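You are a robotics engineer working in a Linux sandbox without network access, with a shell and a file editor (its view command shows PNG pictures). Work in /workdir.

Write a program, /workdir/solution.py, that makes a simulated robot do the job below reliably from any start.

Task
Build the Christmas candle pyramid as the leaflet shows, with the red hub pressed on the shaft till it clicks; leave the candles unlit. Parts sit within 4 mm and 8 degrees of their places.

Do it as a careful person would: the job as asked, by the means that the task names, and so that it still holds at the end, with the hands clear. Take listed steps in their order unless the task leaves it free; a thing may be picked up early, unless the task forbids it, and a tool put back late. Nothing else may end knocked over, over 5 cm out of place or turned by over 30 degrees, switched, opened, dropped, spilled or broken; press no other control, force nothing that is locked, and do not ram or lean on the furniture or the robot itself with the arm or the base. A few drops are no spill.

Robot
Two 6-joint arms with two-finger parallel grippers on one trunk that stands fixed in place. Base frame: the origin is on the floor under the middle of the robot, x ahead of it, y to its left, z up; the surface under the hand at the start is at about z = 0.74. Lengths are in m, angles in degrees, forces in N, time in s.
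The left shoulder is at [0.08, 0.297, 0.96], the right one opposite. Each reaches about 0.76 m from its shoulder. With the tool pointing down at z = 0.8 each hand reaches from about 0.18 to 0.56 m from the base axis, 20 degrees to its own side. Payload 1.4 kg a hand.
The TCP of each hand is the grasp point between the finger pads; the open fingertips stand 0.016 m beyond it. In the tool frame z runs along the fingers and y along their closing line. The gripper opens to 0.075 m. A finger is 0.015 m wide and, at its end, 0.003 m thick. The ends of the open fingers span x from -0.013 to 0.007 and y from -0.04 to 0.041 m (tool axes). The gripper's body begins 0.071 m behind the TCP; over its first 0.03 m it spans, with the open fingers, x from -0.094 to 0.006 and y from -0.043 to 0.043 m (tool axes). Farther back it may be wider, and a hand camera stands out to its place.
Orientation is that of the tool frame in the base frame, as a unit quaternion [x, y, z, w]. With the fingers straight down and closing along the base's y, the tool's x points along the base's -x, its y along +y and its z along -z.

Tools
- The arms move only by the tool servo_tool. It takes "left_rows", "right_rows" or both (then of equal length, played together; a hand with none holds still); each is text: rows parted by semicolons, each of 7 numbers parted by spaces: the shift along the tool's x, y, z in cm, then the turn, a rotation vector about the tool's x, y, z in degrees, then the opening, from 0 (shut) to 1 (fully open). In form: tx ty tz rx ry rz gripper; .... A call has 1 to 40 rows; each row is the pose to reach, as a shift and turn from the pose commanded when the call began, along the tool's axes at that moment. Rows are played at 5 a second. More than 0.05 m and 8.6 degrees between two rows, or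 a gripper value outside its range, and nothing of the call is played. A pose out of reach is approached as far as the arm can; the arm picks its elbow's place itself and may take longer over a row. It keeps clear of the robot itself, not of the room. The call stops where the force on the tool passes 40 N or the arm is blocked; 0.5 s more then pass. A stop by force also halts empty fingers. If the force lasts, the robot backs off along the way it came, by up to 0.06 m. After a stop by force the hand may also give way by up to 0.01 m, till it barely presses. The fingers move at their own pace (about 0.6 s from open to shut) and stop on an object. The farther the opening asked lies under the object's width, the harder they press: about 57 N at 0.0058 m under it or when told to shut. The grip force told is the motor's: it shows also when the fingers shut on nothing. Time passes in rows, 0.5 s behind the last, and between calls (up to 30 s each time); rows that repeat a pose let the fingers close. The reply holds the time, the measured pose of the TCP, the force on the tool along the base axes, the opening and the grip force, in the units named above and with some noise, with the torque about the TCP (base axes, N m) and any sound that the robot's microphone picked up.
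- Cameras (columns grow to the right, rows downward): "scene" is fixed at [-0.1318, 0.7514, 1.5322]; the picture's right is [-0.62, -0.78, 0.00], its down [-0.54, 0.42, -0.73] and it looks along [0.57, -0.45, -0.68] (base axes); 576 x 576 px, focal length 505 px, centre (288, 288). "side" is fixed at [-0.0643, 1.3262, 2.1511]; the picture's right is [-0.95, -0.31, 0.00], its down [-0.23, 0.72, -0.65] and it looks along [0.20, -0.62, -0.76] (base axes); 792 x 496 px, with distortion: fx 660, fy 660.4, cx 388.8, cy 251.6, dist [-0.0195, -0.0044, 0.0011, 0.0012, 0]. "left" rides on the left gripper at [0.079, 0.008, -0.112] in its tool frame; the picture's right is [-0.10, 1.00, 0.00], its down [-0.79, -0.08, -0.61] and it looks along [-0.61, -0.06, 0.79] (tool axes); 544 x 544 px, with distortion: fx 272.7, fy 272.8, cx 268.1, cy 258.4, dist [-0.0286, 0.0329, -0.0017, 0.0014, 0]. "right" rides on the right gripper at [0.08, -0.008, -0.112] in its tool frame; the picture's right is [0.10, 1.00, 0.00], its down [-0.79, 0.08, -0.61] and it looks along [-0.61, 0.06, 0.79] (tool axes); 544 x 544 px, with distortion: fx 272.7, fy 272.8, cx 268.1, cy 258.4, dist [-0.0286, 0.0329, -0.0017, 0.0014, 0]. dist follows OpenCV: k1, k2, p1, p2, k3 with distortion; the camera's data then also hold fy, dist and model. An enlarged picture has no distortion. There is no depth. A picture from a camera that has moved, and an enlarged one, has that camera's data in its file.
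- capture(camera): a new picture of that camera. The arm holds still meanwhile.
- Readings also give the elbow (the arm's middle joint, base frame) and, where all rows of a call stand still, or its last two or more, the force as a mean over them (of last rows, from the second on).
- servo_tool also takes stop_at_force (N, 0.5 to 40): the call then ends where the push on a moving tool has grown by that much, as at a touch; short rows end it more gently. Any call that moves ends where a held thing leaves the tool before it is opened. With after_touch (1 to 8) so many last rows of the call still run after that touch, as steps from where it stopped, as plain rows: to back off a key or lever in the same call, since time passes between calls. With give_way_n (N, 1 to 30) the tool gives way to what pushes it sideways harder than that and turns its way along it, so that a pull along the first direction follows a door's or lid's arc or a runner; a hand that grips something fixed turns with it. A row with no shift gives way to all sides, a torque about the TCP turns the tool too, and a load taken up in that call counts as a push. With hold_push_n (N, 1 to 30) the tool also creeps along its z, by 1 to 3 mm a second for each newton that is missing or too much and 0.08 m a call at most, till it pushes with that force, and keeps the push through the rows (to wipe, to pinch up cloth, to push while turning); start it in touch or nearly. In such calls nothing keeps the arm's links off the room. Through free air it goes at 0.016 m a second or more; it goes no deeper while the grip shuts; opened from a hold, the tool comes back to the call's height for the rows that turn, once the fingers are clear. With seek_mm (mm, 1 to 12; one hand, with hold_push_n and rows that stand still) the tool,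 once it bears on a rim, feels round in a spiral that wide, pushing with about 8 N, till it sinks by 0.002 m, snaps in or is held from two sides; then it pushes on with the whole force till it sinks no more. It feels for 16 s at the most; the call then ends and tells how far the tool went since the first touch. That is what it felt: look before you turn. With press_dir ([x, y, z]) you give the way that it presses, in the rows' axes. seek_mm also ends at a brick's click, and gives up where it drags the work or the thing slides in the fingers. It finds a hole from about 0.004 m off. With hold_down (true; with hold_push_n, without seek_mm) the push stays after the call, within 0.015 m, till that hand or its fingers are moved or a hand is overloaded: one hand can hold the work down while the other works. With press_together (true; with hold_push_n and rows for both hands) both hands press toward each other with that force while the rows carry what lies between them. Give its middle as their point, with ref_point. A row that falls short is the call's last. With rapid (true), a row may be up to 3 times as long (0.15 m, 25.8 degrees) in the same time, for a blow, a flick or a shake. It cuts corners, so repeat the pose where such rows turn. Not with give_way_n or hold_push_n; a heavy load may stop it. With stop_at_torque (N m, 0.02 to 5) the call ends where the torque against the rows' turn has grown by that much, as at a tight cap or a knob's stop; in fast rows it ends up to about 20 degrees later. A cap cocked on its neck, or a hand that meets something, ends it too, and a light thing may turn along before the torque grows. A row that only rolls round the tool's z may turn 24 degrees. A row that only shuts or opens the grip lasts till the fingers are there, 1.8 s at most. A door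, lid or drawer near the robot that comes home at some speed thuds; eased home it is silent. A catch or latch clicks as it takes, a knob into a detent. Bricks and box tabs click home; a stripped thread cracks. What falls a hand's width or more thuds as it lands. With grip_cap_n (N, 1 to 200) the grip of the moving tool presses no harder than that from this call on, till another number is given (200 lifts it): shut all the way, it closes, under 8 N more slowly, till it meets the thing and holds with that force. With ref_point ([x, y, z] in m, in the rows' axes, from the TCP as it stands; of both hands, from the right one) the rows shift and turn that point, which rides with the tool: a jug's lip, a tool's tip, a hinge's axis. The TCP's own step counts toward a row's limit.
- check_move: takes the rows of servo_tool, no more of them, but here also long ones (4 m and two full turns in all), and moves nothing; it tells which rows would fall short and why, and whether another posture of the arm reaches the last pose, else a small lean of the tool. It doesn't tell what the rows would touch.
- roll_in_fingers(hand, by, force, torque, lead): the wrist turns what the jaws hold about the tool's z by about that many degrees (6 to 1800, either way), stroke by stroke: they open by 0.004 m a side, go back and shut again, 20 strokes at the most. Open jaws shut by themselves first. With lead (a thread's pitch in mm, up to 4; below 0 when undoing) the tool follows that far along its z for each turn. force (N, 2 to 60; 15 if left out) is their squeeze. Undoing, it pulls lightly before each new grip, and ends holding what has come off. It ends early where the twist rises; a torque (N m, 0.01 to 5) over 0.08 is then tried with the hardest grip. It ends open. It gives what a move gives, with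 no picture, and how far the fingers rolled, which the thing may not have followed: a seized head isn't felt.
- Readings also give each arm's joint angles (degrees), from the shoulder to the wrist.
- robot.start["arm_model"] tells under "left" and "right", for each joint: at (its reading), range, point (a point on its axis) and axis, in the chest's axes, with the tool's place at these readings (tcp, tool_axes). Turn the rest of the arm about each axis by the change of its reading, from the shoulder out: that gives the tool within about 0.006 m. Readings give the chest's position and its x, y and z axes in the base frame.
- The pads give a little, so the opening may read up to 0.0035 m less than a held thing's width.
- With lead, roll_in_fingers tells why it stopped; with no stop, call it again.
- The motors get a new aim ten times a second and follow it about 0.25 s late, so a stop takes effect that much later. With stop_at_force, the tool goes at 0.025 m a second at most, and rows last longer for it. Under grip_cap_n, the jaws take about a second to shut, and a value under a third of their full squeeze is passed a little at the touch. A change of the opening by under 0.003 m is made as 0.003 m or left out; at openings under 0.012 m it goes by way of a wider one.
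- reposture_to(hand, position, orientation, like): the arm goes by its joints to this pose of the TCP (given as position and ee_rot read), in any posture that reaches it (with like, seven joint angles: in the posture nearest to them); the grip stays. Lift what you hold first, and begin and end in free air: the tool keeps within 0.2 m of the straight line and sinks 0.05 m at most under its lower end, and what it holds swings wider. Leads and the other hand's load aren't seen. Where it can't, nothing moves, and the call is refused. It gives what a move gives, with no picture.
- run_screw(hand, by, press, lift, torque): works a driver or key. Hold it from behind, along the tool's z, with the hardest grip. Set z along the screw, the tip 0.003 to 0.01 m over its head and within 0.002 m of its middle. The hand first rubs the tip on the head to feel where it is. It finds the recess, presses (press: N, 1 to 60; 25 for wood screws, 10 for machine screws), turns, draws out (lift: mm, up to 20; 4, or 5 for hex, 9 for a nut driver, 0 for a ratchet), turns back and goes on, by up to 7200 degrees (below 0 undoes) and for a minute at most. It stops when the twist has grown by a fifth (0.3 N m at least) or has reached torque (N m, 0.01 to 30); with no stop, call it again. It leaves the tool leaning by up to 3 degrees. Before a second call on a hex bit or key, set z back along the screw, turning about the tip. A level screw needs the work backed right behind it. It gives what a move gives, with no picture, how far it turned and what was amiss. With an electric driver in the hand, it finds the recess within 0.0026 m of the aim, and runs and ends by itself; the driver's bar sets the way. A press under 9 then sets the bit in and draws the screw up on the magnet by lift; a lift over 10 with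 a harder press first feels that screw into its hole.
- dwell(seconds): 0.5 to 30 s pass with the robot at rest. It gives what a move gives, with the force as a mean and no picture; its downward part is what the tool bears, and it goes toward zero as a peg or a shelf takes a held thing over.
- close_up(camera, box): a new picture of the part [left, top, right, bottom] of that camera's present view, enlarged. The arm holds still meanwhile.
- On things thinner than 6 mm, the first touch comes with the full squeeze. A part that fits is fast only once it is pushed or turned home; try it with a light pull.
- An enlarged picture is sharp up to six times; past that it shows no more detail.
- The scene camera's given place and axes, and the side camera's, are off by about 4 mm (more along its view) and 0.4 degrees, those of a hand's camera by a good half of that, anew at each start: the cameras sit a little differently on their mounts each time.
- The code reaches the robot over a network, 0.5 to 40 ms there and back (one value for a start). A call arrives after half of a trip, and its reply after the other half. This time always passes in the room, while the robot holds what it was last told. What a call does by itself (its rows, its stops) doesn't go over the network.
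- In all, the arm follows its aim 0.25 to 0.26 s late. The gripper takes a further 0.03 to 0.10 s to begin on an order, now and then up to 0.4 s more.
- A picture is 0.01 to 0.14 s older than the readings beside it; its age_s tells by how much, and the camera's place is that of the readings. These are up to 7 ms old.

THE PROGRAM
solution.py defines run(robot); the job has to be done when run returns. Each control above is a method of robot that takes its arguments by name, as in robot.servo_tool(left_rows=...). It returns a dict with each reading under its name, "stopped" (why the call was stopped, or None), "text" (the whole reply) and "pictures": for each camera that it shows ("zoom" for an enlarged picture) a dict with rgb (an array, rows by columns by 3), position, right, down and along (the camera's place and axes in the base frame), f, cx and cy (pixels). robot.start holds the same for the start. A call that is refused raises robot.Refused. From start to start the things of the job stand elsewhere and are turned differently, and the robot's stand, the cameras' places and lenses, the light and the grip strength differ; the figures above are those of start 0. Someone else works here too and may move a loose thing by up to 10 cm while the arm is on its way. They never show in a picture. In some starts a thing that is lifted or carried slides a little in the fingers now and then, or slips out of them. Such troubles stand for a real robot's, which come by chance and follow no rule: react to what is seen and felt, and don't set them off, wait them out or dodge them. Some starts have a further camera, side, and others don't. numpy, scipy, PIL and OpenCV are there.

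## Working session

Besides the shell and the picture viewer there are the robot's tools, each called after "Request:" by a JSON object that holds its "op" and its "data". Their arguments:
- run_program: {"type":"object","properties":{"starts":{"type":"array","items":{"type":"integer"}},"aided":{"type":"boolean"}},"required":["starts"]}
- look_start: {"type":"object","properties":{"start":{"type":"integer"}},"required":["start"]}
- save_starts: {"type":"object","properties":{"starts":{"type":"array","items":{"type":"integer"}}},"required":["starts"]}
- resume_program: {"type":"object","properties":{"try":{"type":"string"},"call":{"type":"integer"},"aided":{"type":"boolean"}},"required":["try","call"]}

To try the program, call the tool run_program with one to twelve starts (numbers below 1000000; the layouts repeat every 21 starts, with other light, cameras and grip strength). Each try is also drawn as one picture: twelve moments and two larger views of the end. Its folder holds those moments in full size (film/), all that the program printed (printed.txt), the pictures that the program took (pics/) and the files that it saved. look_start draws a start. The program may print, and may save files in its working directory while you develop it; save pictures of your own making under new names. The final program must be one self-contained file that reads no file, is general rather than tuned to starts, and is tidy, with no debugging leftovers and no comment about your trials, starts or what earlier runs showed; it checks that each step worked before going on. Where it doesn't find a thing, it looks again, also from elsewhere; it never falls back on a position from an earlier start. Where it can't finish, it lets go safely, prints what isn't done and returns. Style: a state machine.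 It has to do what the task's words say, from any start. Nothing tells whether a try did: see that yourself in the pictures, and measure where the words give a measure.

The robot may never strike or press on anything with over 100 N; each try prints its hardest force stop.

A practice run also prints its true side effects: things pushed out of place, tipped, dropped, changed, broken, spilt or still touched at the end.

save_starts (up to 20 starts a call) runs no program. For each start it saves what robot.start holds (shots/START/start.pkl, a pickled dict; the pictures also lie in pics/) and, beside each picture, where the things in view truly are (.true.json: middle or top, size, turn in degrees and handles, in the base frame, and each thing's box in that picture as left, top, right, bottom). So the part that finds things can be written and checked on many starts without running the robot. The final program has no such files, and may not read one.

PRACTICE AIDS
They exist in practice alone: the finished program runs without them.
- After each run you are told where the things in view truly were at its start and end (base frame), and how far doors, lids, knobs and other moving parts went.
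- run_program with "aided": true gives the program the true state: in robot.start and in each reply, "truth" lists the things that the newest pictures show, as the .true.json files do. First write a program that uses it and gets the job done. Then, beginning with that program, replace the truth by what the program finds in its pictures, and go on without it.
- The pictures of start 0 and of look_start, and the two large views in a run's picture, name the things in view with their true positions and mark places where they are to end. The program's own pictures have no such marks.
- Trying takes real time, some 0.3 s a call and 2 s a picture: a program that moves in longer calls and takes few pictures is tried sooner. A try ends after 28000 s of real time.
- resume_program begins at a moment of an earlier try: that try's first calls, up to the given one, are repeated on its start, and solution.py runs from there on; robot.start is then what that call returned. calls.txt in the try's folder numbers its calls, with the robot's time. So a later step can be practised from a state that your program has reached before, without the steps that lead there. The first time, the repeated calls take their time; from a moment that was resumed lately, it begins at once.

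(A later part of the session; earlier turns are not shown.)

```bash
cd /workdir; cat src/d_see.py src/e_find.py
```

```text
# ---------------------------------------------------------------------------------------------
# Seeing: frames with uncertain poses are fitted so that their shapes' edges lie on the pictures'.
# ---------------------------------------------------------------------------------------------

def spread(shift, turn):
    """A pose's covariance from its deviations in millimetres and degrees, for all axes or each."""
    return np.diag(np.concatenate([np.ones(3) * shift * MM, np.ones(3) * turn * DEG]) ** 2 + 1e-12)


class Frame:
    """A pose within a parent frame, perhaps with a shape."""

    def __init__(self, local, parent=None, shape=None):
        self.local, self.parent, self.shape = np.array(local), parent, shape

    @property
    def T(self):
        return self.local if self.parent is None else self.parent.T @ self.local

    def chain(self):
        return [self] + (self.parent.chain() if self.parent else [])

    def attach(self, parent):
        self.local = self.T if parent is None else inv(parent.T) @ self.T
        self.parent = parent


def camera_pose(picture):
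    u, _, v = np.linalg.svd(np.column_stack([picture['right'], picture['down'], picture['along']]))
    return pose(picture['position'], u @ v)


def log_colour(rgb):
    """Brightness and two colour ratios, all as logarithms."""
    logs = np.log(np.maximum(rgb, 0) + 8)
    return np.stack([logs.mean(-1), logs[..., 0] - logs[..., 1], logs[..., 1] - logs[..., 2]], -1)


class View:
    """A picture and the frame of its camera. Pixels here are those of a lens without distortion."""

    def __init__(self, picture, camera, gain=(1, 1, 1)):
        self.camera, self.gain = camera, np.float32(gain)
        self.rgb = np.asarray(picture['rgb'], np.uint8)
        self.size = vec(*self.rgb.shape[1::-1])
        self.focal = vec(picture['f'], picture.get('fy', picture['f']))
        self.middle = vec(picture['cx'], picture['cy'])
        self.dist = picture.get('dist')
        self.levels = [self.rgb]

    def pixels(self, points):
        seen = apply(inv(self.camera.T), points)
        depth = np.maximum(seen[..., 2], 1e-3)
        return seen[..., :2] / depth[..., None] * self.focal + self.middle, depth

    def rays(self, pixels):
        flat = (pixels - self.middle) / self.focal
        return unit(np.concatenate([flat, np.ones(flat.shape[:-1] + (1,))], -1) @ self.camera.T[:3, :3].T)

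    def on_level(self, pixels, z):
        rays, eye = self.rays(pixels), self.camera.T[:3, 3]
        return eye + rays * ((z - eye[2]) / np.minimum(rays[..., 2:], -1e-3))

    def inside(self, pixels, border=0):
        return ((pixels > border) & (pixels < self.size - border)).all(-1)

    def distorted(self, pixels):
        if self.dist is None:
            return pixels
        k1, k2, p1, p2, k3 = self.dist
        x, y = np.moveaxis(np.clip((pixels - self.middle) / self.focal, -2, 2), -1, 0)
        r2 = x * x + y * y
        scale = 1 + r2 * (k1 + r2 * (k2 + r2 * k3))
        return np.stack([x * scale + 2 * p1 * x * y + p2 * (r2 + 2 * x * x),
                         y * scale + 2 * p2 * x * y + p1 * (r2 + 2 * y * y)], -1) * self.focal + self.middle

    def sample(self, pixels, level=0):
        """Colours at a two-dimensional array of pixels, blurred by halving the picture level times."""
        while len(self.levels) <= level:
            self.levels.append(cv2.pyrDown(self.levels[-1]))
        where = ((self.distorted(pixels) - 0.5) / 2 ** level).astype(np.float32)
        return cv2.remap(self.levels[level], where, None, cv2.INTER_LINEAR, borderMode=cv2.BORDER_REPLICATE) * self.gain


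class Outline:
    """The points of some frames' edges that show in a view."""

    def __init__(self, view, frames, solids, spacing=5.0, most=150):
        self.view = view
        eye = view.camera.T[:3, 3]
        found = []
        for k, frame in enumerate(frames):
            T = frame.T
            local, tangent, own, other, lottery = frame.shape.outline(apply(inv(T), eye))
            point = apply(T, local)
            pixel, depth = view.pixels(point)
            step = view.pixels(point + tangent @ T[:3, :3].T * frame.shape.spacing * MM)[0] - pixel
            chance = np.where(view.inside(pixel, 5) & (depth > 0.03), norm(step) / spacing, 0)
            limit = most * (3 if frame.shape.radius > 0.1 else 1.5)
            keep = lottery < chance * min(1, limit / max(chance.sum(), 1))
            found.append((local[keep], point[keep], unit(step[keep]), own[keep], other[keep], np.full(keep.sum(), k)))
        local, point, tangent, own, other, owner = (np.concatenate(column) for column in zip(*found))
        shown = np.ones(len(point), bool)
        for solid in solids:
            back = inv(solid.T)
            mine = owner == (frames.index(solid) if solid in frames else -1)
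            for group, margin in ((mine, -0.25 * MM), (~mine, getattr(solid, 'blur', 0.6 * MM))):
                i = np.flatnonzero(group & shown)
                if len(i):
                    shown[i] = ~solid.shape.hides(apply(back, eye), apply(back, point[i]), margin)
        self.frames = frames
        self.local, self.tangent, self.own, self.other, self.owner = (
            column[shown] for column in (local, tangent, own, other, owner))
        self.normal = self.tangent[:, ::-1] * (-1, 1)
        self.pixel, self.depth = view.pixels(point[shown])

    def __len__(self):
        return len(self.owner)

    def points(self):
        poses = np.array([frame.T for frame in self.frames])[self.owner]
        return np.einsum('pij,pj->pi', poses[:, :3, :3], self.local) + poses[:, :3, 3]

    def linearise(self, free):
        """How far each point has moved along its normal, and how that changes with the free frames."""
        view, points = self.view, self.points()
        pixel, depth = view.pixels(points)
        scaled = self.normal * view.focal
        slope = np.column_stack([scaled, -(self.normal * (pixel - view.middle)).sum(1)]) / depth[:, None]
        slope = slope @ view.camera.T[:3, :3].T
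        jacobian = np.zeros((len(points), 6 * len(free)))
        chains, watcher = [frame.chain() for frame in self.frames], view.camera.chain()
        for k, frame in enumerate(free):
            sign = (np.array([frame in chain for chain in chains], int) - (frame in watcher))[self.owner]
            i = np.flatnonzero(sign)
            if len(i):
                axes = frame.parent.T[:3, :3] if frame.parent else np.eye(3)
                push = slope[i] * sign[i, None]
                jacobian[i, 6 * k:6 * k + 3] = push @ axes
                jacobian[i, 6 * k + 3:6 * k + 6] = np.cross(points[i] - frame.T[:3, 3], push) @ axes
        return ((pixel - self.pixel) * self.normal).sum(1), jacobian

    def measure(self, reach):
        """Finds the three likeliest edges within reach pixels across each point."""
        level = int(np.clip(math.ceil(math.log2(max(reach, 1) / 14)), 0, 3))
        self.stride = stride = 2 ** level
        half = math.ceil(reach / stride) + 3
        line = self.pixel[:, None] + np.arange(-half, half + 1)[:, None] * stride * self.normal[:, None]
        before, middle, after = (self.view.sample(line + k * stride * self.tangent[:, None], level)
                                 for k in (-1.5, 0, 1.5))
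        colour = (before + middle + after) / 3
        slope = norm(colour[:, 2:] - colour[:, :-2])
        sideways = norm(after - before)[:, 2:-2] * (2 / 3)
        left, peak, right = slope[:, :-2], slope[:, 1:-1], slope[:, 2:]
        logs = log_colour(colour)
        inner, outer = logs[:, :-4], logs[:, 4:]
        contrast = norm((outer - inner) * (1, 2, 2))
        score = contrast ** 2 / (contrast ** 2 + 0.15 ** 2) * peak ** 2 / (peak ** 2 + 4 * sideways ** 2 + 25)
        score *= plausible(inner, outer, self.own[:, None], self.other[:, None])
        score *= (peak > left) & (peak >= right) & self.view.inside(line[:, 2:-2], 2 * stride)
        offset = np.arange(2 - half, half - 1) + (right - left) / np.maximum(2 * (2 * peak - left - right), 1e-6)
        best = np.argsort(-score, 1)[:, :3]
        self.score = np.take_along_axis(score, best, 1)
        self.offset = np.where(self.score > 0, np.take_along_axis(offset, best, 1), 0) * stride


def plausible(inner, outer, own, other):
    darker = np.clip((outer[..., 0] - inner[..., 0]) / 0.2, 0.1, 1)
    return np.where(own == HOLE, darker, 1)


class Fit:
    """Moves the free frames (a dict of each to its covariance) to match the views, pass by pass."""

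    def __init__(self, views, frames, solids, free, reaches=(4, 1.5), most=150):
        self.free, self.views = list(free), views
        priors = [frame.local.copy() for frame in self.free]
        information = np.zeros((6 * len(free),) * 2)
        for k, frame in enumerate(self.free):
            information[6 * k:6 * k + 6, 6 * k:6 * k + 6] = np.linalg.inv(free[frame])
        self.covariance = np.linalg.inv(information)
        for reach in reaches:
            self.outlines = [o for o in (Outline(view, frames, solids, most=most) for view in views) if len(o)]
            for o in self.outlines:
                o.reach = max(3.0, reach * MM * o.view.focal[0] / np.median(o.depth))
                o.measure(o.reach)
            for share in (0.5, 0.35, 0.25, 0.18, 0.12):
                stiffness = information.copy()
                pull = information @ np.concatenate([gap(f.local, p) for f, p in zip(self.free, priors)])
                for o in self.outlines:
                    moved, jacobian = o.linearise(self.free)
                    width = max(0.8 * o.stride, o.reach * share)
                    miss = o.offset - moved[:, None]
                    belief = o.score * np.exp(-0.5 * (miss / width) ** 2)
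                    belief /= belief.sum(1, keepdims=True) + 0.08
                    o.support = (o.score * np.exp(-0.5 * (miss / (1.2 * o.stride)) ** 2)).max(1)
                    stiffness += (jacobian.T * belief.sum(1)) @ jacobian / (1.5 * width) ** 2
                    pull += jacobian.T @ (belief * miss).sum(1) / (1.5 * width) ** 2
                    o.miss, o.belief = miss, belief
                self.covariance = np.linalg.inv(stiffness)
                for frame, step in zip(self.free, (self.covariance @ pull).reshape(-1, 6)):
                    frame.local = nudged(frame.local, step)

    def support(self, frame=None, view=None):
        """The share of the frame's visible edge points that found an edge, and their number."""
        marks = [o.support if frame is None else o.support[o.owner == o.frames.index(frame)]
                 for o in self.outlines if view in (None, o.view)]
        marks = np.concatenate(marks + [np.zeros(0)])
        return (marks > 0.25).sum() / max(len(marks), 1), len(marks)

    def spread(self, frame):
        k = 6 * self.free.index(frame)
        return self.covariance[k:k + 6, k:k + 6]


# ---------------------------------------------------------------------------------------------
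# Searching: where a picture was taken from, and where things lie, without a close guess.
# ---------------------------------------------------------------------------------------------

def edge_field(colour):
    """Edges as complex numbers of size up to 1, at twice the angle of their normal."""
    logs = np.float32(log_colour(colour) * (1, 2, 2))
    slope = cv2.Sobel(logs, -1, 1, 0, scale=0.25) + 1j * cv2.Sobel(logs, -1, 0, 1, scale=0.25)
    return (slope ** 2).sum(-1) / ((np.abs(slope) ** 2).sum(-1) + 0.15 ** 2)


def camera_guesses(view, frames, count=6):
    """Poses of the camera from which the flat parts of the frames would look most like the picture.
    It may be shifted by 0.2 m and turned by 8 degrees from where it is believed to be."""
    step, cells = 4 * MM, (256, 384)
    believed = view.camera.T
    eye = believed[:3, 3]
    spots, turns = [], []
    for frame in frames:
        local, tangent = frame.shape.outline(apply(inv(frame.T), eye))[:2]
        points, tangent = apply(frame.T, local), tangent @ frame.T[:3, :3].T
        keep = (points[:, 2] < 25 * MM) & (np.abs(tangent[:, 2]) < 0.1)
        spots.append((eye + (points - eye) * (eye[2] / (eye[2] - points[:, 2:])))[keep] - eye * (1, 1, 0))
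        turns.append(-(tangent[keep, 1] + 1j * tangent[keep, 0]) ** 2 * frame.shape.spacing)
    spots, turns = np.vstack(spots), np.concatenate(turns)
    waves = np.meshgrid(*(scipy.fft.fftfreq(n) for n in cells), indexing='ij')
    blur = np.exp(-2 * math.pi ** 2 * (waves[0] ** 2 + waves[1] ** 2))
    yaws, templates = np.arange(-8, 9, 2) * DEG, []
    for yaw in yaws:
        template = np.zeros(cells, complex)
        index = np.round(spots @ rz(yaw).T / step).astype(int)
        np.add.at(template, (index[:, 0] % cells[0], index[:, 1] % cells[1]), turns * np.exp(-2j * yaw))
        templates.append(np.complex64(np.conj(scipy.fft.fft2(template)) * blur))
    offsets = np.stack([*np.meshgrid(*((np.arange(n) - n // 2) * step for n in cells), indexing='ij'),
                        np.zeros(cells)], -1)
    plausible_shift = norm(offsets) < 0.2
    found = []
    for tilt in itertools.product(np.arange(-7.5, 8, 2.5) * DEG, repeat=2):
        camera = turned(believed, rot([*tilt, 0]), eye)
        pixels, depth = view.pixels(apply(believed @ inv(camera), offsets + eye * (1, 1, 0)))
        field = edge_field(view.sample(pixels, 1)) * (view.inside(pixels, 4) & (depth > 0.03))
        spectrum = scipy.fft.fft2(np.complex64(field))
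        for yaw, template in zip(yaws, templates):
            match = scipy.fft.ifft2(spectrum * template).real * plausible_shift
            best = np.unravel_index(match.argmax(), cells)
            found.append((match[best], shifted(turned(camera, rz(-yaw), eye), -offsets[best] @ rz(yaw))))
    return [camera for _, camera in sorted(found, key=lambda item: -item[0])[:count]]
```

```bash
cd /workdir; cat src/f_arm.py src/g_plan.py
```

```text
# ---------------------------------------------------------------------------------------------
# An arm. Its readings are off by some millimetres and degrees, so a Kalman filter learns from
# the hand camera where it stands, and each joint's offset, sag and play.
# ---------------------------------------------------------------------------------------------

FULL_OPENING = 75 * MM
KIT_GUESS = vec(0.53, 0.11, 0.749)
STAND, OFFSET, SAG, PLAY, STRAY, DRIFT = (slice(a, b) for a, b in
                                          ((0, 6), (6, 12), (12, 18), (18, 24), (24, 30), (30, 33)))
ARM_DOUBT = np.concatenate([vec(20, 20, 6) * MM, vec(0.6, 0.8, 2.5) * DEG, vec(0.5, 1.5, 1.5, 2.5, 2.5, 2.5) * DEG,
                            vec(0, 0.15, 0.2, 0.8, 1.0, 0.5) * DEG, vec(0.07, 0.02, 0.02, 0.04, 0.06, 0.06) * DEG,
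                            vec(0.06, 0.05, 0.08, 0.12, 0.15, 0.15) * DEG, vec(0.6, 0.6, 0.6) * MM])
SLACK = vec(0.13, 0.1, 0.1, 0.1, 0.1, 0.1) * DEG
STIFFNESS = vec(80, 80, 80, 10, 10, 10)
FRICTION_LAG = vec(0.1, 0.3, 0.35, 0.3, 0.2, 0.25) * DEG
WINDUP = vec(0.5, 0.9, 0.9, 0.9, 0.8, 0.8) * DEG
LINK_RADII = vec(42, 45, 48, 42, 40, 40, 40, 46, 41) * MM


class Blocked(Exception):
    """A move ended before its goal."""


def link_balls(root, q):
    """Centres of the balls of LINK_RADII that cover the arm from its shoulder to its wrist."""
    points, axes, _ = arm_frames(root, q)
    shoulder, elbow, knuckle, wrist = (points[..., k, :] for k in (1, 2, 3, 4))
    fore = rz(q[..., 0]) @ ry(q[..., 1] + q[..., 2])
    return np.stack([(shoulder + elbow) / 2, (shoulder + 3 * elbow) / 4, elbow]
                    + [elbow + fore @ (FOREARM * (share, 0, 0.95)) for share in (0.2, 0.4, 0.6, 0.8)]
                    + [knuckle, wrist + axes[..., 4, :] * 0.068], -2)


class Arm:
    def __init__(self, robot, side):
        self.robot, self.side = robot, side
        self.root = vec(0.06, 0.3 if side == 'left' else -0.3, 0.96)
        self.anchor = pose(self.root - KIT_GUESS)
        self.state, self.covariance = np.zeros(len(ARM_DOUBT)), np.diag(ARM_DOUBT ** 2)
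        self.state[PLAY][0] = SLACK[0]
        self.command = self.read_pose(robot.start)
        self.reading = arm_angles(self.root, self.command)[0]
        self.play = np.zeros(6)
        self.mount = inv(self.command) @ camera_pose(robot.start['pictures'][side])
        self.lens = robot.start['pictures'][side]
        self.hand = Frame(pose(), None, palm_shape())
        self.camera = Frame(self.mount, self.hand)
        self.stalk = Frame(pose(self.mount[:3, 3]), self.hand, camera_shape())
        self.fingers = [Frame(pose(), self.hand, finger_shape(sign)) for sign in (1, -1)]
        for frame in self.solids():
            frame.blur = 1.5 * MM
        self.grip, self.held, self.gain = 1.0, None, np.ones(3)
        self.take_in(robot.start)

    def solids(self):
        return [self.hand, self.stalk] + self.fingers

    def load(self):
        return self.held and (self.held.shape, self.held.local)

    def read_pose(self, reply):
        return pose(reply[self.side + '_position'], Rotation.from_quat(reply[self.side + '_ee_rot']).as_matrix())

    # ----- from readings to the world and back

    def footing(self, state=None):
        state = self.state if state is None else state
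        return shifted(nudged(self.anchor, state[STAND]), state[DRIFT])

    @property
    def stand(self):
        """The robot's base frame."""
        return self.footing() @ pose(-self.root)

    def errors(self, q, play, state):
        points, axes, T = arm_frames(np.zeros(3), q)
        weights = ((points[..., 2, :], 4, 1), (points[..., 3, :], 7, 2), (apply(T, (-0.035, 0, -0.11)), 9, 5))
        torque = sum((np.cross(at[..., None, :] - points, -EZ * weight) * axes).sum(-1) * (np.arange(6) <= last)
                     for at, weight, last in weights)
        return state[OFFSET] + state[STRAY] + state[SAG] * torque - state[PLAY] * play

    def true_pose(self, state):
        q = self.reading + self.errors(self.reading, self.play, state)
        return self.footing(state) @ arm_frames(np.zeros(3), q)[2]

    def angles(self, T):
        """The true joint angles for hand poses, and the room that is left to the joints' limits."""
        q, room = arm_angles(np.zeros(3), inv(self.footing()) @ T)
        told = q - self.state[OFFSET]
        return q, np.minimum(room, np.minimum(told - JOINT_LOW, JOINT_HIGH - told).min(-1))

    def pose_at(self, q):
        return self.footing() @ arm_frames(np.zeros(3), q)[2]

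    def balls_at(self, q):
        return apply(self.footing(), link_balls(np.zeros(3), q))

    @property
    def q(self):
        return self.angles(self.hand.T)[0]

    def moved_to(self, reading):
        step = reading - self.reading
        self.reading, self.play = reading, np.clip(self.play + step / SLACK, -1, 1)
        keep = np.ones(len(self.state))
        keep[STRAY] = np.exp(-np.abs(step) / (4 * DEG) - norm(step) / (40 * DEG))
        keep[DRIFT] = math.exp(-norm(step) / (25 * DEG))
        self.state = self.state * keep
        self.covariance = self.covariance * np.outer(keep, keep) + np.diag((1 - keep ** 2) * ARM_DOUBT ** 2)
        self.hand.local = self.true_pose(self.state)

    def take_in(self, reply):
        self.moved_to(arm_angles(self.root, self.read_pose(reply))[0])
        self.width = reply[self.side + '_gripper_width']
        self.force = self.stand[:3, :3] @ reply[self.side + '_contact_force']
        for finger, sign in zip(self.fingers, (1, -1)):
            finger.local = pose((0, sign * self.width / 2, 0))

    def doubt(self):
        """The covariance of the hand's pose."""
        self.expected = self.true_pose(self.state)
        self.slopes = np.column_stack([gap(self.expected, self.true_pose(self.state + step)) / 1e-5
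                                       for step in np.eye(len(self.state)) * 1e-5])
        return self.slopes @ self.covariance @ self.slopes.T + spread(0.15, 0.03)

    def learn(self, covariance):
        """Takes in a fit that began with doubt() and has left the hand with this covariance."""
        before = self.slopes @ self.covariance @ self.slopes.T + spread(0.15, 0.03)
        gain = self.covariance @ self.slopes.T @ np.linalg.inv(before)
        self.state = self.state + gain @ gap(self.expected, self.hand.local)
        self.covariance = self.covariance - gain @ (before - covariance) @ gain.T

    # ----- moving

    def send(self, readings, **options):
        """Plays poses, given as the joint readings that they should bring, in calls of 40 rows."""
        poses = arm_frames(self.root, np.array(readings))[2]
        for first in range(0, len(poses), 40):
            part = poses[first:first + 40]
            steps = inv(self.command) @ part
            rows = np.column_stack([steps[:, :3, 3] * 100, rotvec(steps[:, :3, :3]) / DEG, np.full(len(steps), self.grip)])
            text = ';'.join(' '.join('%.4f' % value for value in row) for row in rows)
            reply = self.robot.servo_tool(**{self.side + '_rows': text}, **options)
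            self.command = self.read_pose(reply) if reply['stopped'] else part[-1]
            self.take_in(reply)
            if reply['stopped']:
                raise Blocked(reply['stopped'])
        return reply

    def aim(self):
        return arm_angles(self.root, self.command)[0]

    def lead(self, q, force):
        """How far the joints have to be told beyond a posture for the hand to push with a force there."""
        points, axes, T = arm_frames(np.zeros(3), q)
        return (axes * np.cross(T[:3, 3] - points, self.footing()[:3, :3].T @ force)).sum(1) / STIFFNESS

    def follow(self, waypoints, speeds, force=np.zeros(3), **options):
        """Goes through true joint angles, each at its speed in metres a row, leading the friction."""
        readings, last, play = [self.aim()], self.q, self.play
        for q, speed in zip(waypoints, np.broadcast_to(speeds, len(waypoints))):
            play = np.clip(play + (q - last) / SLACK, -1, 1)
            self.due = q - self.errors(q, play, self.state)
            goal = self.due + FRICTION_LAG * play + self.lead(q, force)
            start, last = readings[-1], q
            for count in range(1, 400):
                stretch = start + (goal - start) * np.linspace(0, 1, count + 1)[:, None]
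                poses = arm_frames(self.root, stretch)[2]
                steps = inv(poses[:-1]) @ poses[1:]
                if max(norm(steps[:, :3, 3]).max() / speed, norm(rotvec(steps[:, :3, :3])).max() / (7.5 * DEG)) <= 1:
                    break
            readings += list(stretch[1:])
        return self.send(readings[1:], **options)

    def shortfall(self):
        """By its own readings, how far the hand has stopped from where it was last sent."""
        now, due = self.pose_at(np.array([self.reading, self.due]))
        return due[:3, 3] - now[:3, 3]

    def line(self, T, start=None):
        """Joint angles along the straight way to a pose."""
        start = self.hand.T if start is None else start
        step = gap(start, T)
        count = 1 + int(max(norm(step[:3]) / (20 * MM), norm(step[3:]) / (7 * DEG)))
        q, room = self.angles(np.array([nudged(start, step * (k + 1) / count) for k in range(count)]))
        if room.min() < -0.03:
            raise Blocked('out of reach')
        return q

    def glide(self, T, speed=12 * MM, **options):
        return self.follow(self.line(T), speed, **options)

    def settle(self, T, approach):
        """Comes to a pose from the same side every time, so that friction stops each joint in the same way."""
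        q, before = self.angles(np.array([T, shifted(T, -approach)]))[0]
        step = q - before
        way = np.where(np.abs(step) < 0.15 * DEG, 1, np.sign(step))
        windup = before - way * np.maximum(WINDUP - np.abs(step), 0)
        self.follow([windup, windup, before, q], vec(12, 12, 6, 5) * MM)

        self.grip = float(np.clip(opening / FULL_OPENING, 0, 1))
        return self.send([self.aim()] * 2)

    # ----- pictures

    def snap(self, spot=None, radius=None):
        """A picture from the hand, or an enlarged one of what lies within radius of a spot."""
        if spot is None:
            picture = self.robot.capture(camera=self.side)['pictures'][self.side]
        else:
            whole = View(self.lens, self.camera)
            pixel, depth = whole.pixels(spot)
            half = int(np.clip(radius * whole.focal[0] / depth, whole.size[0] / 12 + 1, whole.size.min() / 2 - 1))
            left, top = (int(v) for v in np.clip(whole.distorted(pixel) - half, 0, whole.size - 2 * half))
            box = [left, top, left + 2 * half, top + 2 * half]
            picture = self.robot.close_up(camera=self.side, box=box)['pictures']['zoom']
        self.moved_to(arm_angles(self.root, camera_pose(picture) @ inv(self.mount))[0])
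        return View(picture, self.camera, self.gain)


# ---------------------------------------------------------------------------------------------
# Planning: clearance from the room, the kit and the other arm; ways between postures.
# ---------------------------------------------------------------------------------------------

TABLE_TOP = -9 * MM
TRAY_BOX = vec((-212, -380, -9), (130, 380, 0)) * MM
ROOM = np.concatenate([[TRAY_BOX], vec(
    ((-265, -600, -60), (220, 600, -9)),       # table
    ((-310, -999, -99), (400, -570, 999)),     # armoire
    ((-999, 580, -99), (400, 999, 999)),       # left wall
    ((128, -450, 55), (400, 450, 105)),        # ledge under the leaflets
    ((155, -450, 55), (400, 450, 190)),        # leaflets
    ((170, -999, 190), (400, 999, 999)),
    ((30, -520, 497), (400, 520, 999)),        # shelf
    ((-110, 415, -9), (110, 600, 35)),         # cloths
    ((-230, -560, -9), (100, -392, 28))) * MM])
TRUNK = vec([(-0.4, -0.44, 0.84), (0.185, 0.44, 0.905)])


def box_distance(points, boxes):
    """From points (..., 3) to the nearest of some boxes, each given by two corners."""
    nearest = np.full(points.shape[:-1], 1.0)
    low, high = points.reshape(-1, 3).min(0) - 0.08, points.reshape(-1, 3).max(0) + 0.08
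    for start, end in boxes[(boxes[:, 0] < high).all(1) & (boxes[:, 1] > low).all(1)]:
        out = np.maximum(start - points, points - end)
        nearest = np.minimum(nearest, norm(np.maximum(out, 0)) + np.minimum(out.max(-1), 0))
    return nearest


def hand_distance(arm, points, opening):
    """How far points, given in the tool's axes, lie from the fingers; the body counts as 3 mm larger."""
    folded = points.copy()
    folded[..., 1] = np.abs(points[..., 1]) - opening / 2
    body = np.minimum(arm.hand.shape.distance(points), arm.stalk.shape.distance(points - np.float32(arm.stalk.local[:3, 3])))
    return np.minimum(arm.fingers[0].shape.distance(folded), body - 3 * MM)


def hand_points(arm, opening, which):
    """The hand's skin or corners, in the tool's axes."""
    places = [np.zeros(3), arm.stalk.local[:3, 3], EY * opening / 2, -EY * opening / 2]
    return np.vstack([getattr(frame.shape, which) + place for frame, place in zip(arm.solids(), places)])


class Space:
    """What an arm has to keep clear of."""

    def __init__(self, arm, solids, other=None):
        self.arm = arm
        self.balls = None if other is None else other.balls_at(other.q)
        solids = list(solids) + (other.solids() if other else [])
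        cloud = np.vstack([apply(solid.T, solid.shape.skin) for solid in solids])
        self.cloud = np.float32(cloud[(cloud[:, 2] > 0.5 * MM) | (box_distance(cloud, ROOM[:1]) > 0.5 * MM)])
        self.coarse = thinned(self.cloud[self.cloud[:, 2] > 30 * MM], 15 * MM)

    def clearance(self, q, opening, load=None):
        """The least gap in each posture, up to FAR. load is a shape and its pose in the hand."""
        q = np.reshape(q, (-1, 6))
        return np.concatenate([self.gaps(q[k:k + 12], opening, load) for k in range(0, len(q), 12)] + [np.zeros(0)])

    def gaps(self, q, opening, load):
        arm = self.arm
        T, balls = arm.pose_at(q), arm.balls_at(q)
        corners = hand_points(arm, opening, 'corners')
        if load:
            corners = np.vstack([corners, apply(load[1], load[0].corners)])
        corners = apply(T, corners)
        gaps = [box_distance(corners, ROOM).min(1), (box_distance(balls, ROOM) - LINK_RADII).min(1),
                box_distance(apply(inv(arm.stand), corners), TRUNK).min(1) - 5 * MM,
                (box_distance(apply(inv(arm.stand), balls[:, 5:]), TRUNK) - LINK_RADII[5:]).min(1)]
        if len(self.coarse):
            squares = (balls ** 2).sum(-1)[..., None] - 2 * balls @ self.coarse.T + (self.coarse ** 2).sum(1)
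            gaps.append((np.sqrt(np.maximum(squares.min(2), 0)) - LINK_RADII).min(1) - 10 * MM)
        if self.balls is not None:
            gaps.append((norm(balls[:, :, None] - self.balls) - LINK_RADII[:, None] - LINK_RADII).min((1, 2)) - 15 * MM)
            gaps.append((norm(corners[:, :, None] - self.balls[3:]) - LINK_RADII[3:]).min((1, 2)) - 15 * MM)
        low, high = corners.min((0, 1)) - FAR, corners.max((0, 1)) + FAR
        near = self.cloud[((self.cloud > low) & (self.cloud < high)).all(1)]
        if len(near):
            gaps.append(hand_distance(arm, apply(np.float32(inv(T)), near), opening).min(1))
            if load:
                gaps.append(load[0].distance(apply(np.float32(inv(T @ load[1])), near)).min(1) - 3 * MM)
        return np.minimum(np.min(gaps, 0), FAR - 3 * MM)

    def way(self, start, goal, opening, load=None):
        """Postures that lead from start to goal, by a lazy search among some more; None if there are none."""
        arm, rng = self.arm, np.random.default_rng(0)
        ends = arm.pose_at(np.array([start, goal]))
        exits = [shifted(T, EZ * up + unit((arm.footing()[:3, 3] - T[:3, 3]) * (1, 1, 0)) * back - T[:3, 2] * out)
                 for T in ends for up in (0, 0.025, 0.06, 0.1, 0.15, 0.2)
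                 for back, out in ((0, 0), (0, 0.04), (0.06, 0), (0.12, 0))]
        q, room = arm.angles(np.array(exits))
        blends = start + (goal - start) * rng.uniform(-0.1, 1.1, (60, 1)) + rng.normal(0, 0.25, (60, 6))
        blends[:, 1:3] -= rng.uniform(0, 0.5, (60, 2))
        q = np.vstack([q[room > 0], blends[arm.angles(arm.pose_at(blends))[1] > 0.05]])
        at_ends = self.clearance([start, goal], opening, load)
        clear = self.clearance(q, opening, load)
        for margin in (14 * MM, 8 * MM, 3 * MM):
            nodes = np.vstack([start, goal, q[clear >= margin]])
            need = np.concatenate([np.minimum(at_ends - 1.5 * MM, margin), np.full(len(nodes) - 2, margin)])
            marks = apply(arm.pose_at(nodes), vec((0, 0, 0), (0.09, 0, -0.12), (-0.04, 0, -0.2)))
            length = norm(marks[:, None] - marks).max(2)
            cost, checked = length + 0.02 + 0.3 * np.abs(nodes[:, None] - nodes).max(2) * 0.2, set()
            for _ in range(150):
                before = dijkstra(cost, indices=0, return_predecessors=True)[1]
                if before[1] < 0:
                    break
                path = [1]
                while path[-1]:
                    path.append(before[path[-1]])
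                for a, b in set(zip(path, path[1:])) - checked:
                    share = np.linspace(0, 1, 3 + int(cost[a, b] / (12 * MM)))
                    least = np.minimum(margin, np.minimum(need[a] + share * length[a, b] / 8,
                                                          need[b] + (1 - share) * length[a, b] / 8))
                    if (self.clearance(nodes[a] + (nodes[b] - nodes[a]) * share[:, None], opening, load) < least - 1e-6).any():
                        cost[a, b] = cost[b, a] = np.inf
                        break
                    checked.add((a, b))
                else:
                    return nodes[path[-2::-1]]
        return None
```

```bash
cd /workdir; cat src/h_world.py src/i_grips.py
```

```text
# ---------------------------------------------------------------------------------------------
# The parts: how each may be held, and what is known of where it is.
# ---------------------------------------------------------------------------------------------

SPIN = 10 * DEG
SIGHT = ry(-16 * DEG) @ EZ
TILTS = np.concatenate([np.arange(-165, 0, 15), np.arange(0, 60, 6), np.arange(60, 181, 15)]) * DEG


class Kind:
    """peg: how deep it sits in its seat. period: the turn about z that leaves it as good as before.
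    A hold is a spot, its width, how far it lies beyond the TCP, a turn of the closing line about x,
    and how much less it is liked than the best. All in millimetres and degrees."""

    def __init__(self, name, shape, peg, period, holds, spins=True):
        self.name, self.shape, self.peg, self.period = name, shape, peg * MM, period * DEG
        self.round = self.period < 1.5 * SPIN
        self.holds, self.spins = holds, pose(rotation=rz(np.arange(36 if spins else 1) * SPIN))
        self.likes = self.spins[::round(self.period / SPIN)]

    def prepare(self, arm):
        """Lists the poses of the hand, in the part's frame, in which only the pads meet the part."""
        grasps = []
        for (spot, width, depth, roll, cost), tilt in itertools.product(self.holds, TILTS):
            for flip in (0,) if len(self.spins) > 1 else (0, math.pi):
                axes = rx(roll * DEG) @ tool_axes(0, tilt, flip)
                G = pose(vec(*spot) * MM - axes @ vec(-2.5 - 0.2 * (9 - depth), 0, depth) * MM, axes)
                if hand_distance(arm, apply(inv(G), self.shape.skin), (width + 12) * MM).min() > 0.5 * MM:
                    grasps.append((self.spins @ G, np.full(len(self.spins), width * MM), np.full(len(self.spins), cost * MM)))
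        self.grasps, self.widths, self.costs = (np.concatenate(column) for column in zip(*grasps))


def make_kinds():
    def along(*holds):
        return [((0, 0, z), width, depth, 0, cost) for z, width, depth, cost in holds]

    return {kind.name: kind for kind in (
        Kind('base', base_shape(), 0, 90, []),
        Kind('turntable', turntable_shape(), 12, 10, along((140, 7.8, 2, 0), (100, 7.8, 2, 0), (65, 7.8, 2, 0))),
        Kind('tree', tree_shape(), 8, 10, along((32, 24, 9, 0), (21, 30, 7, 0), (45, 18, 9, 1))),
        Kind('snowman', snowman_shape(), 8, 10, along((54, 14.6, 10, 0), (20, 28, 7, 2))),
        Kind('pillar', pillar_shape(), 10, 10, along((117, 16, 3, 0), (68, 15, 3, 0), (16, 16, 3, 1))),
        Kind('cross', cross_shape(), 56, 90, along((18, 27.4, 9, 0))),
        Kind('candle', candle_shape(), 12, 10, along((56, 13.8, 6, 0), (22, 13.8, 6, 0))),
        Kind('hub', hub_shape(), 18, 60, along((28, 14.4, 8, 0), (10, 57.4, 7, 2))),
        Kind('paddle', paddle_shape(), 13, 360, [((24, 0, 18.6), 10, 8, 0, 0)], spins=False))}


class Thing(Frame):
    def __init__(self, kind, local):
        super().__init__(local, None, kind.shape)
        self.kind, self.seat = kind, None

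    @property
    def middle(self):
        return apply(self.T, self.shape.centre)

    def doubt(self, shift, turn, spin=None):
        """A covariance in millimetres and degrees, in its own axes; a round thing's spin is left alone."""
        covariance = spread(shift, np.ones(3) * turn * (1, 1, 0) + EZ * (0 if self.kind.round and spin is None else spin or np.max(turn)))
        axes = np.kron(np.eye(2), self.local[:3, :3])
        return axes @ covariance @ axes.T


class Seat:
    """A place of the leaflet, in the frame of the part that carries it."""

    def __init__(self, carrier, local):
        self.carrier, self.local = carrier, local

    @property
    def T(self):
        return self.carrier.T @ self.local

    def goal(self, thing):
        """The thing's pose in the seat that needs the least turn from its present one."""
        yaw, period = yaw_of(inv(self.T) @ thing.T), thing.kind.period
        return self.T @ pose(rotation=rz(yaw if thing.kind.round else round(yaw / period) * period))

    def miss(self, thing):
        return gap(thing.T, self.goal(thing))


class World:
    def __init__(self, robot):
        self.kinds = make_kinds()
        self.tray = Frame(pose(), None, tray_shape())
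        self.arms = [Arm(robot, 'left'), Arm(robot, 'right')]
        self.things = []
        for kind in self.kinds.values():
            if kind.holds:
                kind.prepare(self.arms[0])

    def named(self, name):
        return [thing for thing in self.things if thing.kind.name == name]

    def other(self, arm):
        return self.arms[arm is self.arms[0]]

    def holder(self, thing):
        return next((arm for arm in self.arms if arm.held is thing), None)

    def riders(self, carrier):
        return [thing for thing in self.things if carrier in thing.chain()]

    def solids(self):
        return [self.tray] + self.things + [solid for arm in self.arms for solid in arm.solids()]

    def space(self, arm, skip=(), alone=False):
        skip = list(skip) + self.riders(arm.hand) + (self.riders(self.other(arm).hand) if alone else [])
        return Space(arm, [self.tray] + [thing for thing in self.things if thing not in skip],
                     None if alone else self.other(arm))

    # ----- looking

    def fit(self, arm, views, loose, reaches):
        """Corrects the hand's pose by the tray, and the loose things (each with its covariance) with it."""
        fit = Fit(views, [self.tray] + list(loose), self.solids(), {arm.hand: arm.doubt(), **loose}, reaches)
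        arm.learn(fit.spread(arm.hand))
        return fit

    def look(self, arm, loose, spots=(), reaches=(5, 2.5, 1.2)):
        views = [arm.snap()] + [arm.snap(*spot) for spot in spots]
        return self.fit(arm, views, loose, reaches)

    def locate(self, arm):
        """Finds the tray in one picture without a close guess. Returns whether it did."""
        view, best = arm.snap(), (0.62, None)
        Fit([view], arm.fingers, arm.solids(), {arm.camera: spread(2.5, 0.2)}, (6, 3, 1.5))
        arm.stalk.local = pose(arm.camera.local[:3, 3])
        for camera in camera_guesses(view, [self.tray]):
            arm.hand.local = camera @ inv(arm.camera.local)
            share, count = Fit([view], [self.tray], self.solids(), {arm.hand: spread(15, 2)}, (12, 8, 5, 2.5)).support()
            if count > 150 and share > best[0]:
                best = share, arm.hand.local
        found = best[1]
        if found is not None:
            arm.anchor = shifted(arm.anchor, (found - arm.true_pose(arm.state))[:3, 3] * (1, 1, 0))
            arm.doubt()
            arm.hand.local = found
            arm.learn(spread(3, 0.5))
            self.fit(arm, [view], {}, (5, 2.5, 1.5))
        arm.moved_to(arm.reading)
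        return found is not None

    # ----- going places

    def travel(self, arm, q, opening=None):
        """Takes the arm, with what it holds, to a posture by a free way."""
        way = self.space(arm).way(arm.q, q, max(arm.width, opening or 0), arm.load())
        if way is None:
            raise Blocked('no free way')
        if opening is not None:
            arm.grip = opening / FULL_OPENING
        arm.follow([q for q in way for _ in range(2)][:-1], 30 * MM)

    def first_free(self, arm, q, margin):
        space = self.space(arm)
        for some in np.array_split(q, 1 + len(q) // 12):
            free = some[space.clearance(some, arm.width, arm.load()) > margin]
            if len(free):
                return free[0]
        raise Blocked('no free place for the hand')

    def park(self, arm):
        """Takes the arm out of the other's way."""
        side = np.sign(arm.root[1])
        q, room = arm.angles(arm.stand @ pose([(0.24, side * y, z) for z in (1.02, 1.06) for y in (0.38, 0.33, 0.28, 0.24, 0.2)],
                                              tool_axes(0, 8 * DEG)))
        q = self.first_free(arm, q[room > 0], 15 * MM)
        if np.abs(q - arm.q).max() > 10 * DEG:
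            self.travel(arm, q)

    def vantage(self, arm, spot, distance, toward=-EZ, spin=0.0):
        """A free posture from which the hand's camera sees a spot above the fingers, looking about that way."""
        bearing = math.atan2(*(spot - arm.footing()[:3, 3])[1::-1])
        headings, leans, spins, stretch = (grid.ravel() for grid in np.meshgrid(
            bearing + np.arange(-60, 61, 20) * DEG, np.arange(-20, 61, 10) * DEG, np.arange(-90, 91, 30) * DEG, (1, 1.25, 1.6)))
        axes = tool_axes(headings, leans, spins)
        sight = axes @ SIGHT
        q, room = arm.angles(pose(spot - sight * distance * stretch[:, None] - axes @ arm.camera.local[:3, 3], axes))
        cost = norm(sight - unit(toward)) + stretch + 0.2 * np.abs(spins - spin) + 0.1 * np.abs(q[:, 4]) + 0.02 / np.maximum(room, 1e-3)
        order = np.argsort(cost)
        return self.first_free(arm, q[order[room[order] > 0.05][:240]], 15 * MM)


# ---------------------------------------------------------------------------------------------
# Choosing grips: which hand takes a part how, and whether it has to be handed over on the way.
# Scores are lengths, about the room that a grip leaves; 0 or less means that it won't do.
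# ---------------------------------------------------------------------------------------------

BACK_OFF = 35 * MM
TAKE_GAP, LEAVE_GAP = 16 * MM, 9 * MM

Grip = collections.namedtuple('Grip', 'arm G width score')


def rate(space, T, openings, lift, watch=None):
    """Scores hand poses by reach and clearance, there, backed off and lifted. The camera should see watch."""
    arm = space.arm
    q, room = arm.angles(np.array([T, T @ pose((0, 0, -BACK_OFF)), shifted(T, EZ * lift)]))
    room, lean = room.min(0), np.arccos(np.clip(-T[:, 2, 2], -1, 1))
    fine = room > 0.04
    if watch is not None:
        seen = apply(inv(T @ arm.camera.local), watch)
        fine &= (np.abs(seen[:, :2]) < 0.8 * seen[:, 2:]).all(1)
    clear = np.where(fine, 9 * MM, 0)
    for opening, stage in itertools.product(np.unique(openings[fine]), q):
        i = np.flatnonzero((openings == opening) & (clear > 1.5 * MM))
        clear[i] = np.minimum(clear[i], space.clearance(stage[i], opening))
    comfort = 4 * np.minimum(room / 0.25, 1) - 5 * np.maximum(lean - 45 * DEG, 0) - 2 * np.abs(q[0, :, 4]) ** 2
    return np.where(clear > 1.5 * MM, np.maximum(clear + comfort * MM, 0.1 * MM), 0)


def taking(world, arm, thing):
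    """A score for each of the kind's grasps, to pick the thing up."""
    kind = thing.kind
    return rate(world.space(arm, [thing], alone=True), thing.T @ kind.grasps, kind.widths + TAKE_GAP, 25 * MM)


def leaving(world, arm, thing, seats):
    """A score for each of the kind's grasps, to put the thing into the best of the seats."""
    kind, space = thing.kind, world.space(arm, [thing], alone=True)
    scores = np.max([rate(space, seat.T @ kind.grasps, kind.widths + LEAVE_GAP, kind.peg + 15 * MM, seat.T[:3, 3])
                     for seat in seats], 0)
    alike = scores.reshape(-1, len(kind.likes), len(kind.spins) // len(kind.likes))
    return np.broadcast_to(alike.max(1, keepdims=True), alike.shape).ravel()


def best_seat(world, arm, seats):
    """For the thing in the hand: the best score, its seat and the thing's pose in it."""
    thing, space, found = arm.held, world.space(arm, alone=True), []
    for seat in seats:
        X = seat.T @ thing.kind.likes
        scores = rate(space, X @ inv(thing.local), np.full(len(X), arm.width + LEAVE_GAP), thing.kind.peg + 15 * MM, seat.T[:3, 3])
        found.append((scores.max(), seat, X[scores.argmax()]))
    return max(found, key=lambda item: item[0])


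def both(a, b):
    return np.where(np.minimum(a, b) > 0, np.minimum(a, b) * 0.8 + (a + b) * 0.1, 0)


def sample_grips(arm, kind, scores, count, rng):
    """Some varied grips, the better ones the likelier."""
    scores = np.where(scores > 0, np.maximum(scores - kind.costs, 0.1 * MM), 0)
    order = np.argsort(-(scores / (1.5 * MM) + rng.gumbel(size=len(scores))))
    return [Grip(arm, kind.grasps[i], kind.widths[i], scores[i]) for i in order[scores[order] > 0][:count]]


class Meetings:
    """Finds postures in which one hand can take a thing from the other."""

    def __init__(self, world, thing):
        self.world, self.thing = world, thing
        self.spaces = {arm: world.space(arm, [thing], alone=True) for arm in world.arms}
        self.offers = {}
        for arm in world.arms:
            side = np.sign(arm.root[1])
            axes = tool_axes(*(grid.ravel() * DEG for grid in np.meshgrid(
                -side * np.arange(-30, 121, 30), np.arange(0, 101, 20), np.arange(-120, 121, 30))))
            spots = vec(*[(x, y, z) for x in (0.34, 0.42) for y in (-0.06, 0.06) for z in (0.89, 0.99)])
            T = (arm.stand @ pose(spots[:, None], axes)).reshape(-1, 4, 4)
            q, room = arm.angles(T)
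            self.offers[arm] = T[room > 0.15], q[room > 0.15], room[room > 0.15]

    def apart(self, a, b):
        """The gap between the hands, the second on its way in."""
        points = hand_points(a.arm, a.width + LEAVE_GAP, 'skin')
        ways = [inv(b.G @ pose((0, 0, -b_back))) @ a.G @ pose((0, 0, -a_back))
                for a_back, b_back in ((0, 0), (0.015, 0), (0, 0.015), (BACK_OFF, 0), (0, BACK_OFF))]
        return hand_distance(b.arm, apply(np.float32(ways), np.float32(points)), b.width + TAKE_GAP).min()

    def find(self, a, b):
        """The score and the posture of the giver, for the giver's grip a and the taker's b."""
        apart = self.apart(a, b)
        if apart < 5 * MM:
            return 0, None
        T, q, room = self.offers[a.arm]
        taker = T @ inv(a.G) @ b.G
        r, other_room = b.arm.angles(np.array([taker, taker @ pose((0, 0, -BACK_OFF))]))
        room = np.minimum(room, other_room.min(0))
        merit = np.minimum(room, 0.3) - 0.1 * (q[:, 4] ** 2 + r[0, :, 4] ** 2) - 0.5 * T[:, 2, 3] - 0.05 * (T[:, 2, 2] + taker[:, 2, 2])
        order = np.argsort(-merit)
        order = order[room[order] > 0.1][:36]
        for i in np.array_split(order, 3) if len(order) else ():
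            mine, theirs = a.arm.balls_at(q[i]), b.arm.balls_at(r[0, i])
            clear = np.min([
                self.spaces[a.arm].clearance(q[i], a.width + LEAVE_GAP, (self.thing.shape, inv(a.G))),
                self.spaces[b.arm].clearance(r[0, i], b.width + TAKE_GAP),
                self.spaces[b.arm].clearance(r[1, i], b.width + TAKE_GAP),
                (norm(mine[:, :, None] - theirs[:, None]) - LINK_RADII[:, None] - LINK_RADII).min((1, 2), initial=1) - 25 * MM], 0)
            if (clear > 13 * MM).any():
                best = i[np.argmax(clear > 13 * MM)]
                return min(apart - 2 * MM, 9 * MM) + 4 * MM * min(room[best] / 0.25, 1), q[best]
        return 0, None


def route(world, thing, seats, passes, rng):
    """The best chain of grips that brings a thing into one of the seats with so many passes from hand to hand:
    its score, the grips and the giver's posture for the first pass."""
    kind, holder, best = thing.kind, world.holder(thing), (0, None, None)
    meetings = Meetings(world, thing) if passes else None
    for first in [holder] if holder else world.arms:
        last = world.other(first) if passes % 2 else first
        start = None if holder else taking(world, first, thing)
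        if not holder and not start.any():
            continue
        end = leaving(world, last, thing, seats)
        if not passes:
            scores = both(start, end)
            scores = np.where(scores > 0, np.maximum(scores - kind.costs, 0.1 * MM), 0) * rng.uniform(0.97, 1, len(scores))
            i = scores.argmax()
            if scores[i] > best[0]:
                best = scores[i], [Grip(first, kind.grasps[i], kind.widths[i], scores[i])], None
            continue
        givers = [Grip(first, inv(thing.local), first.width, 13 * MM)] if holder else sample_grips(first, kind, start, 12, rng)
        takers = sample_grips(last, kind, end, 150 if holder and passes == 1 else 16, rng)
        middles = sample_grips(world.other(first), kind, np.full(len(end), 13 * MM), 150, rng)
        chains = itertools.product(givers, middles, takers) if passes == 2 else itertools.product(givers, takers)
        known = {}
        for chain in sorted(chains, key=lambda chain: -min(grip.score for grip in chain)):
            score = min(grip.score for grip in chain)
            if score <= best[0] + 0.7 * MM and best[0]:
                break
            for a, b in zip(chain, chain[1:]):
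                if score > best[0]:
                    if (id(a), id(b)) not in known:
                        known[id(a), id(b)] = meetings.find(a, b)
                    score = min(score, known[id(a), id(b)][0])
            if score > best[0]:
                best = score, list(chain), known[id(chain[0]), id(chain[1])][1]
    return best
```

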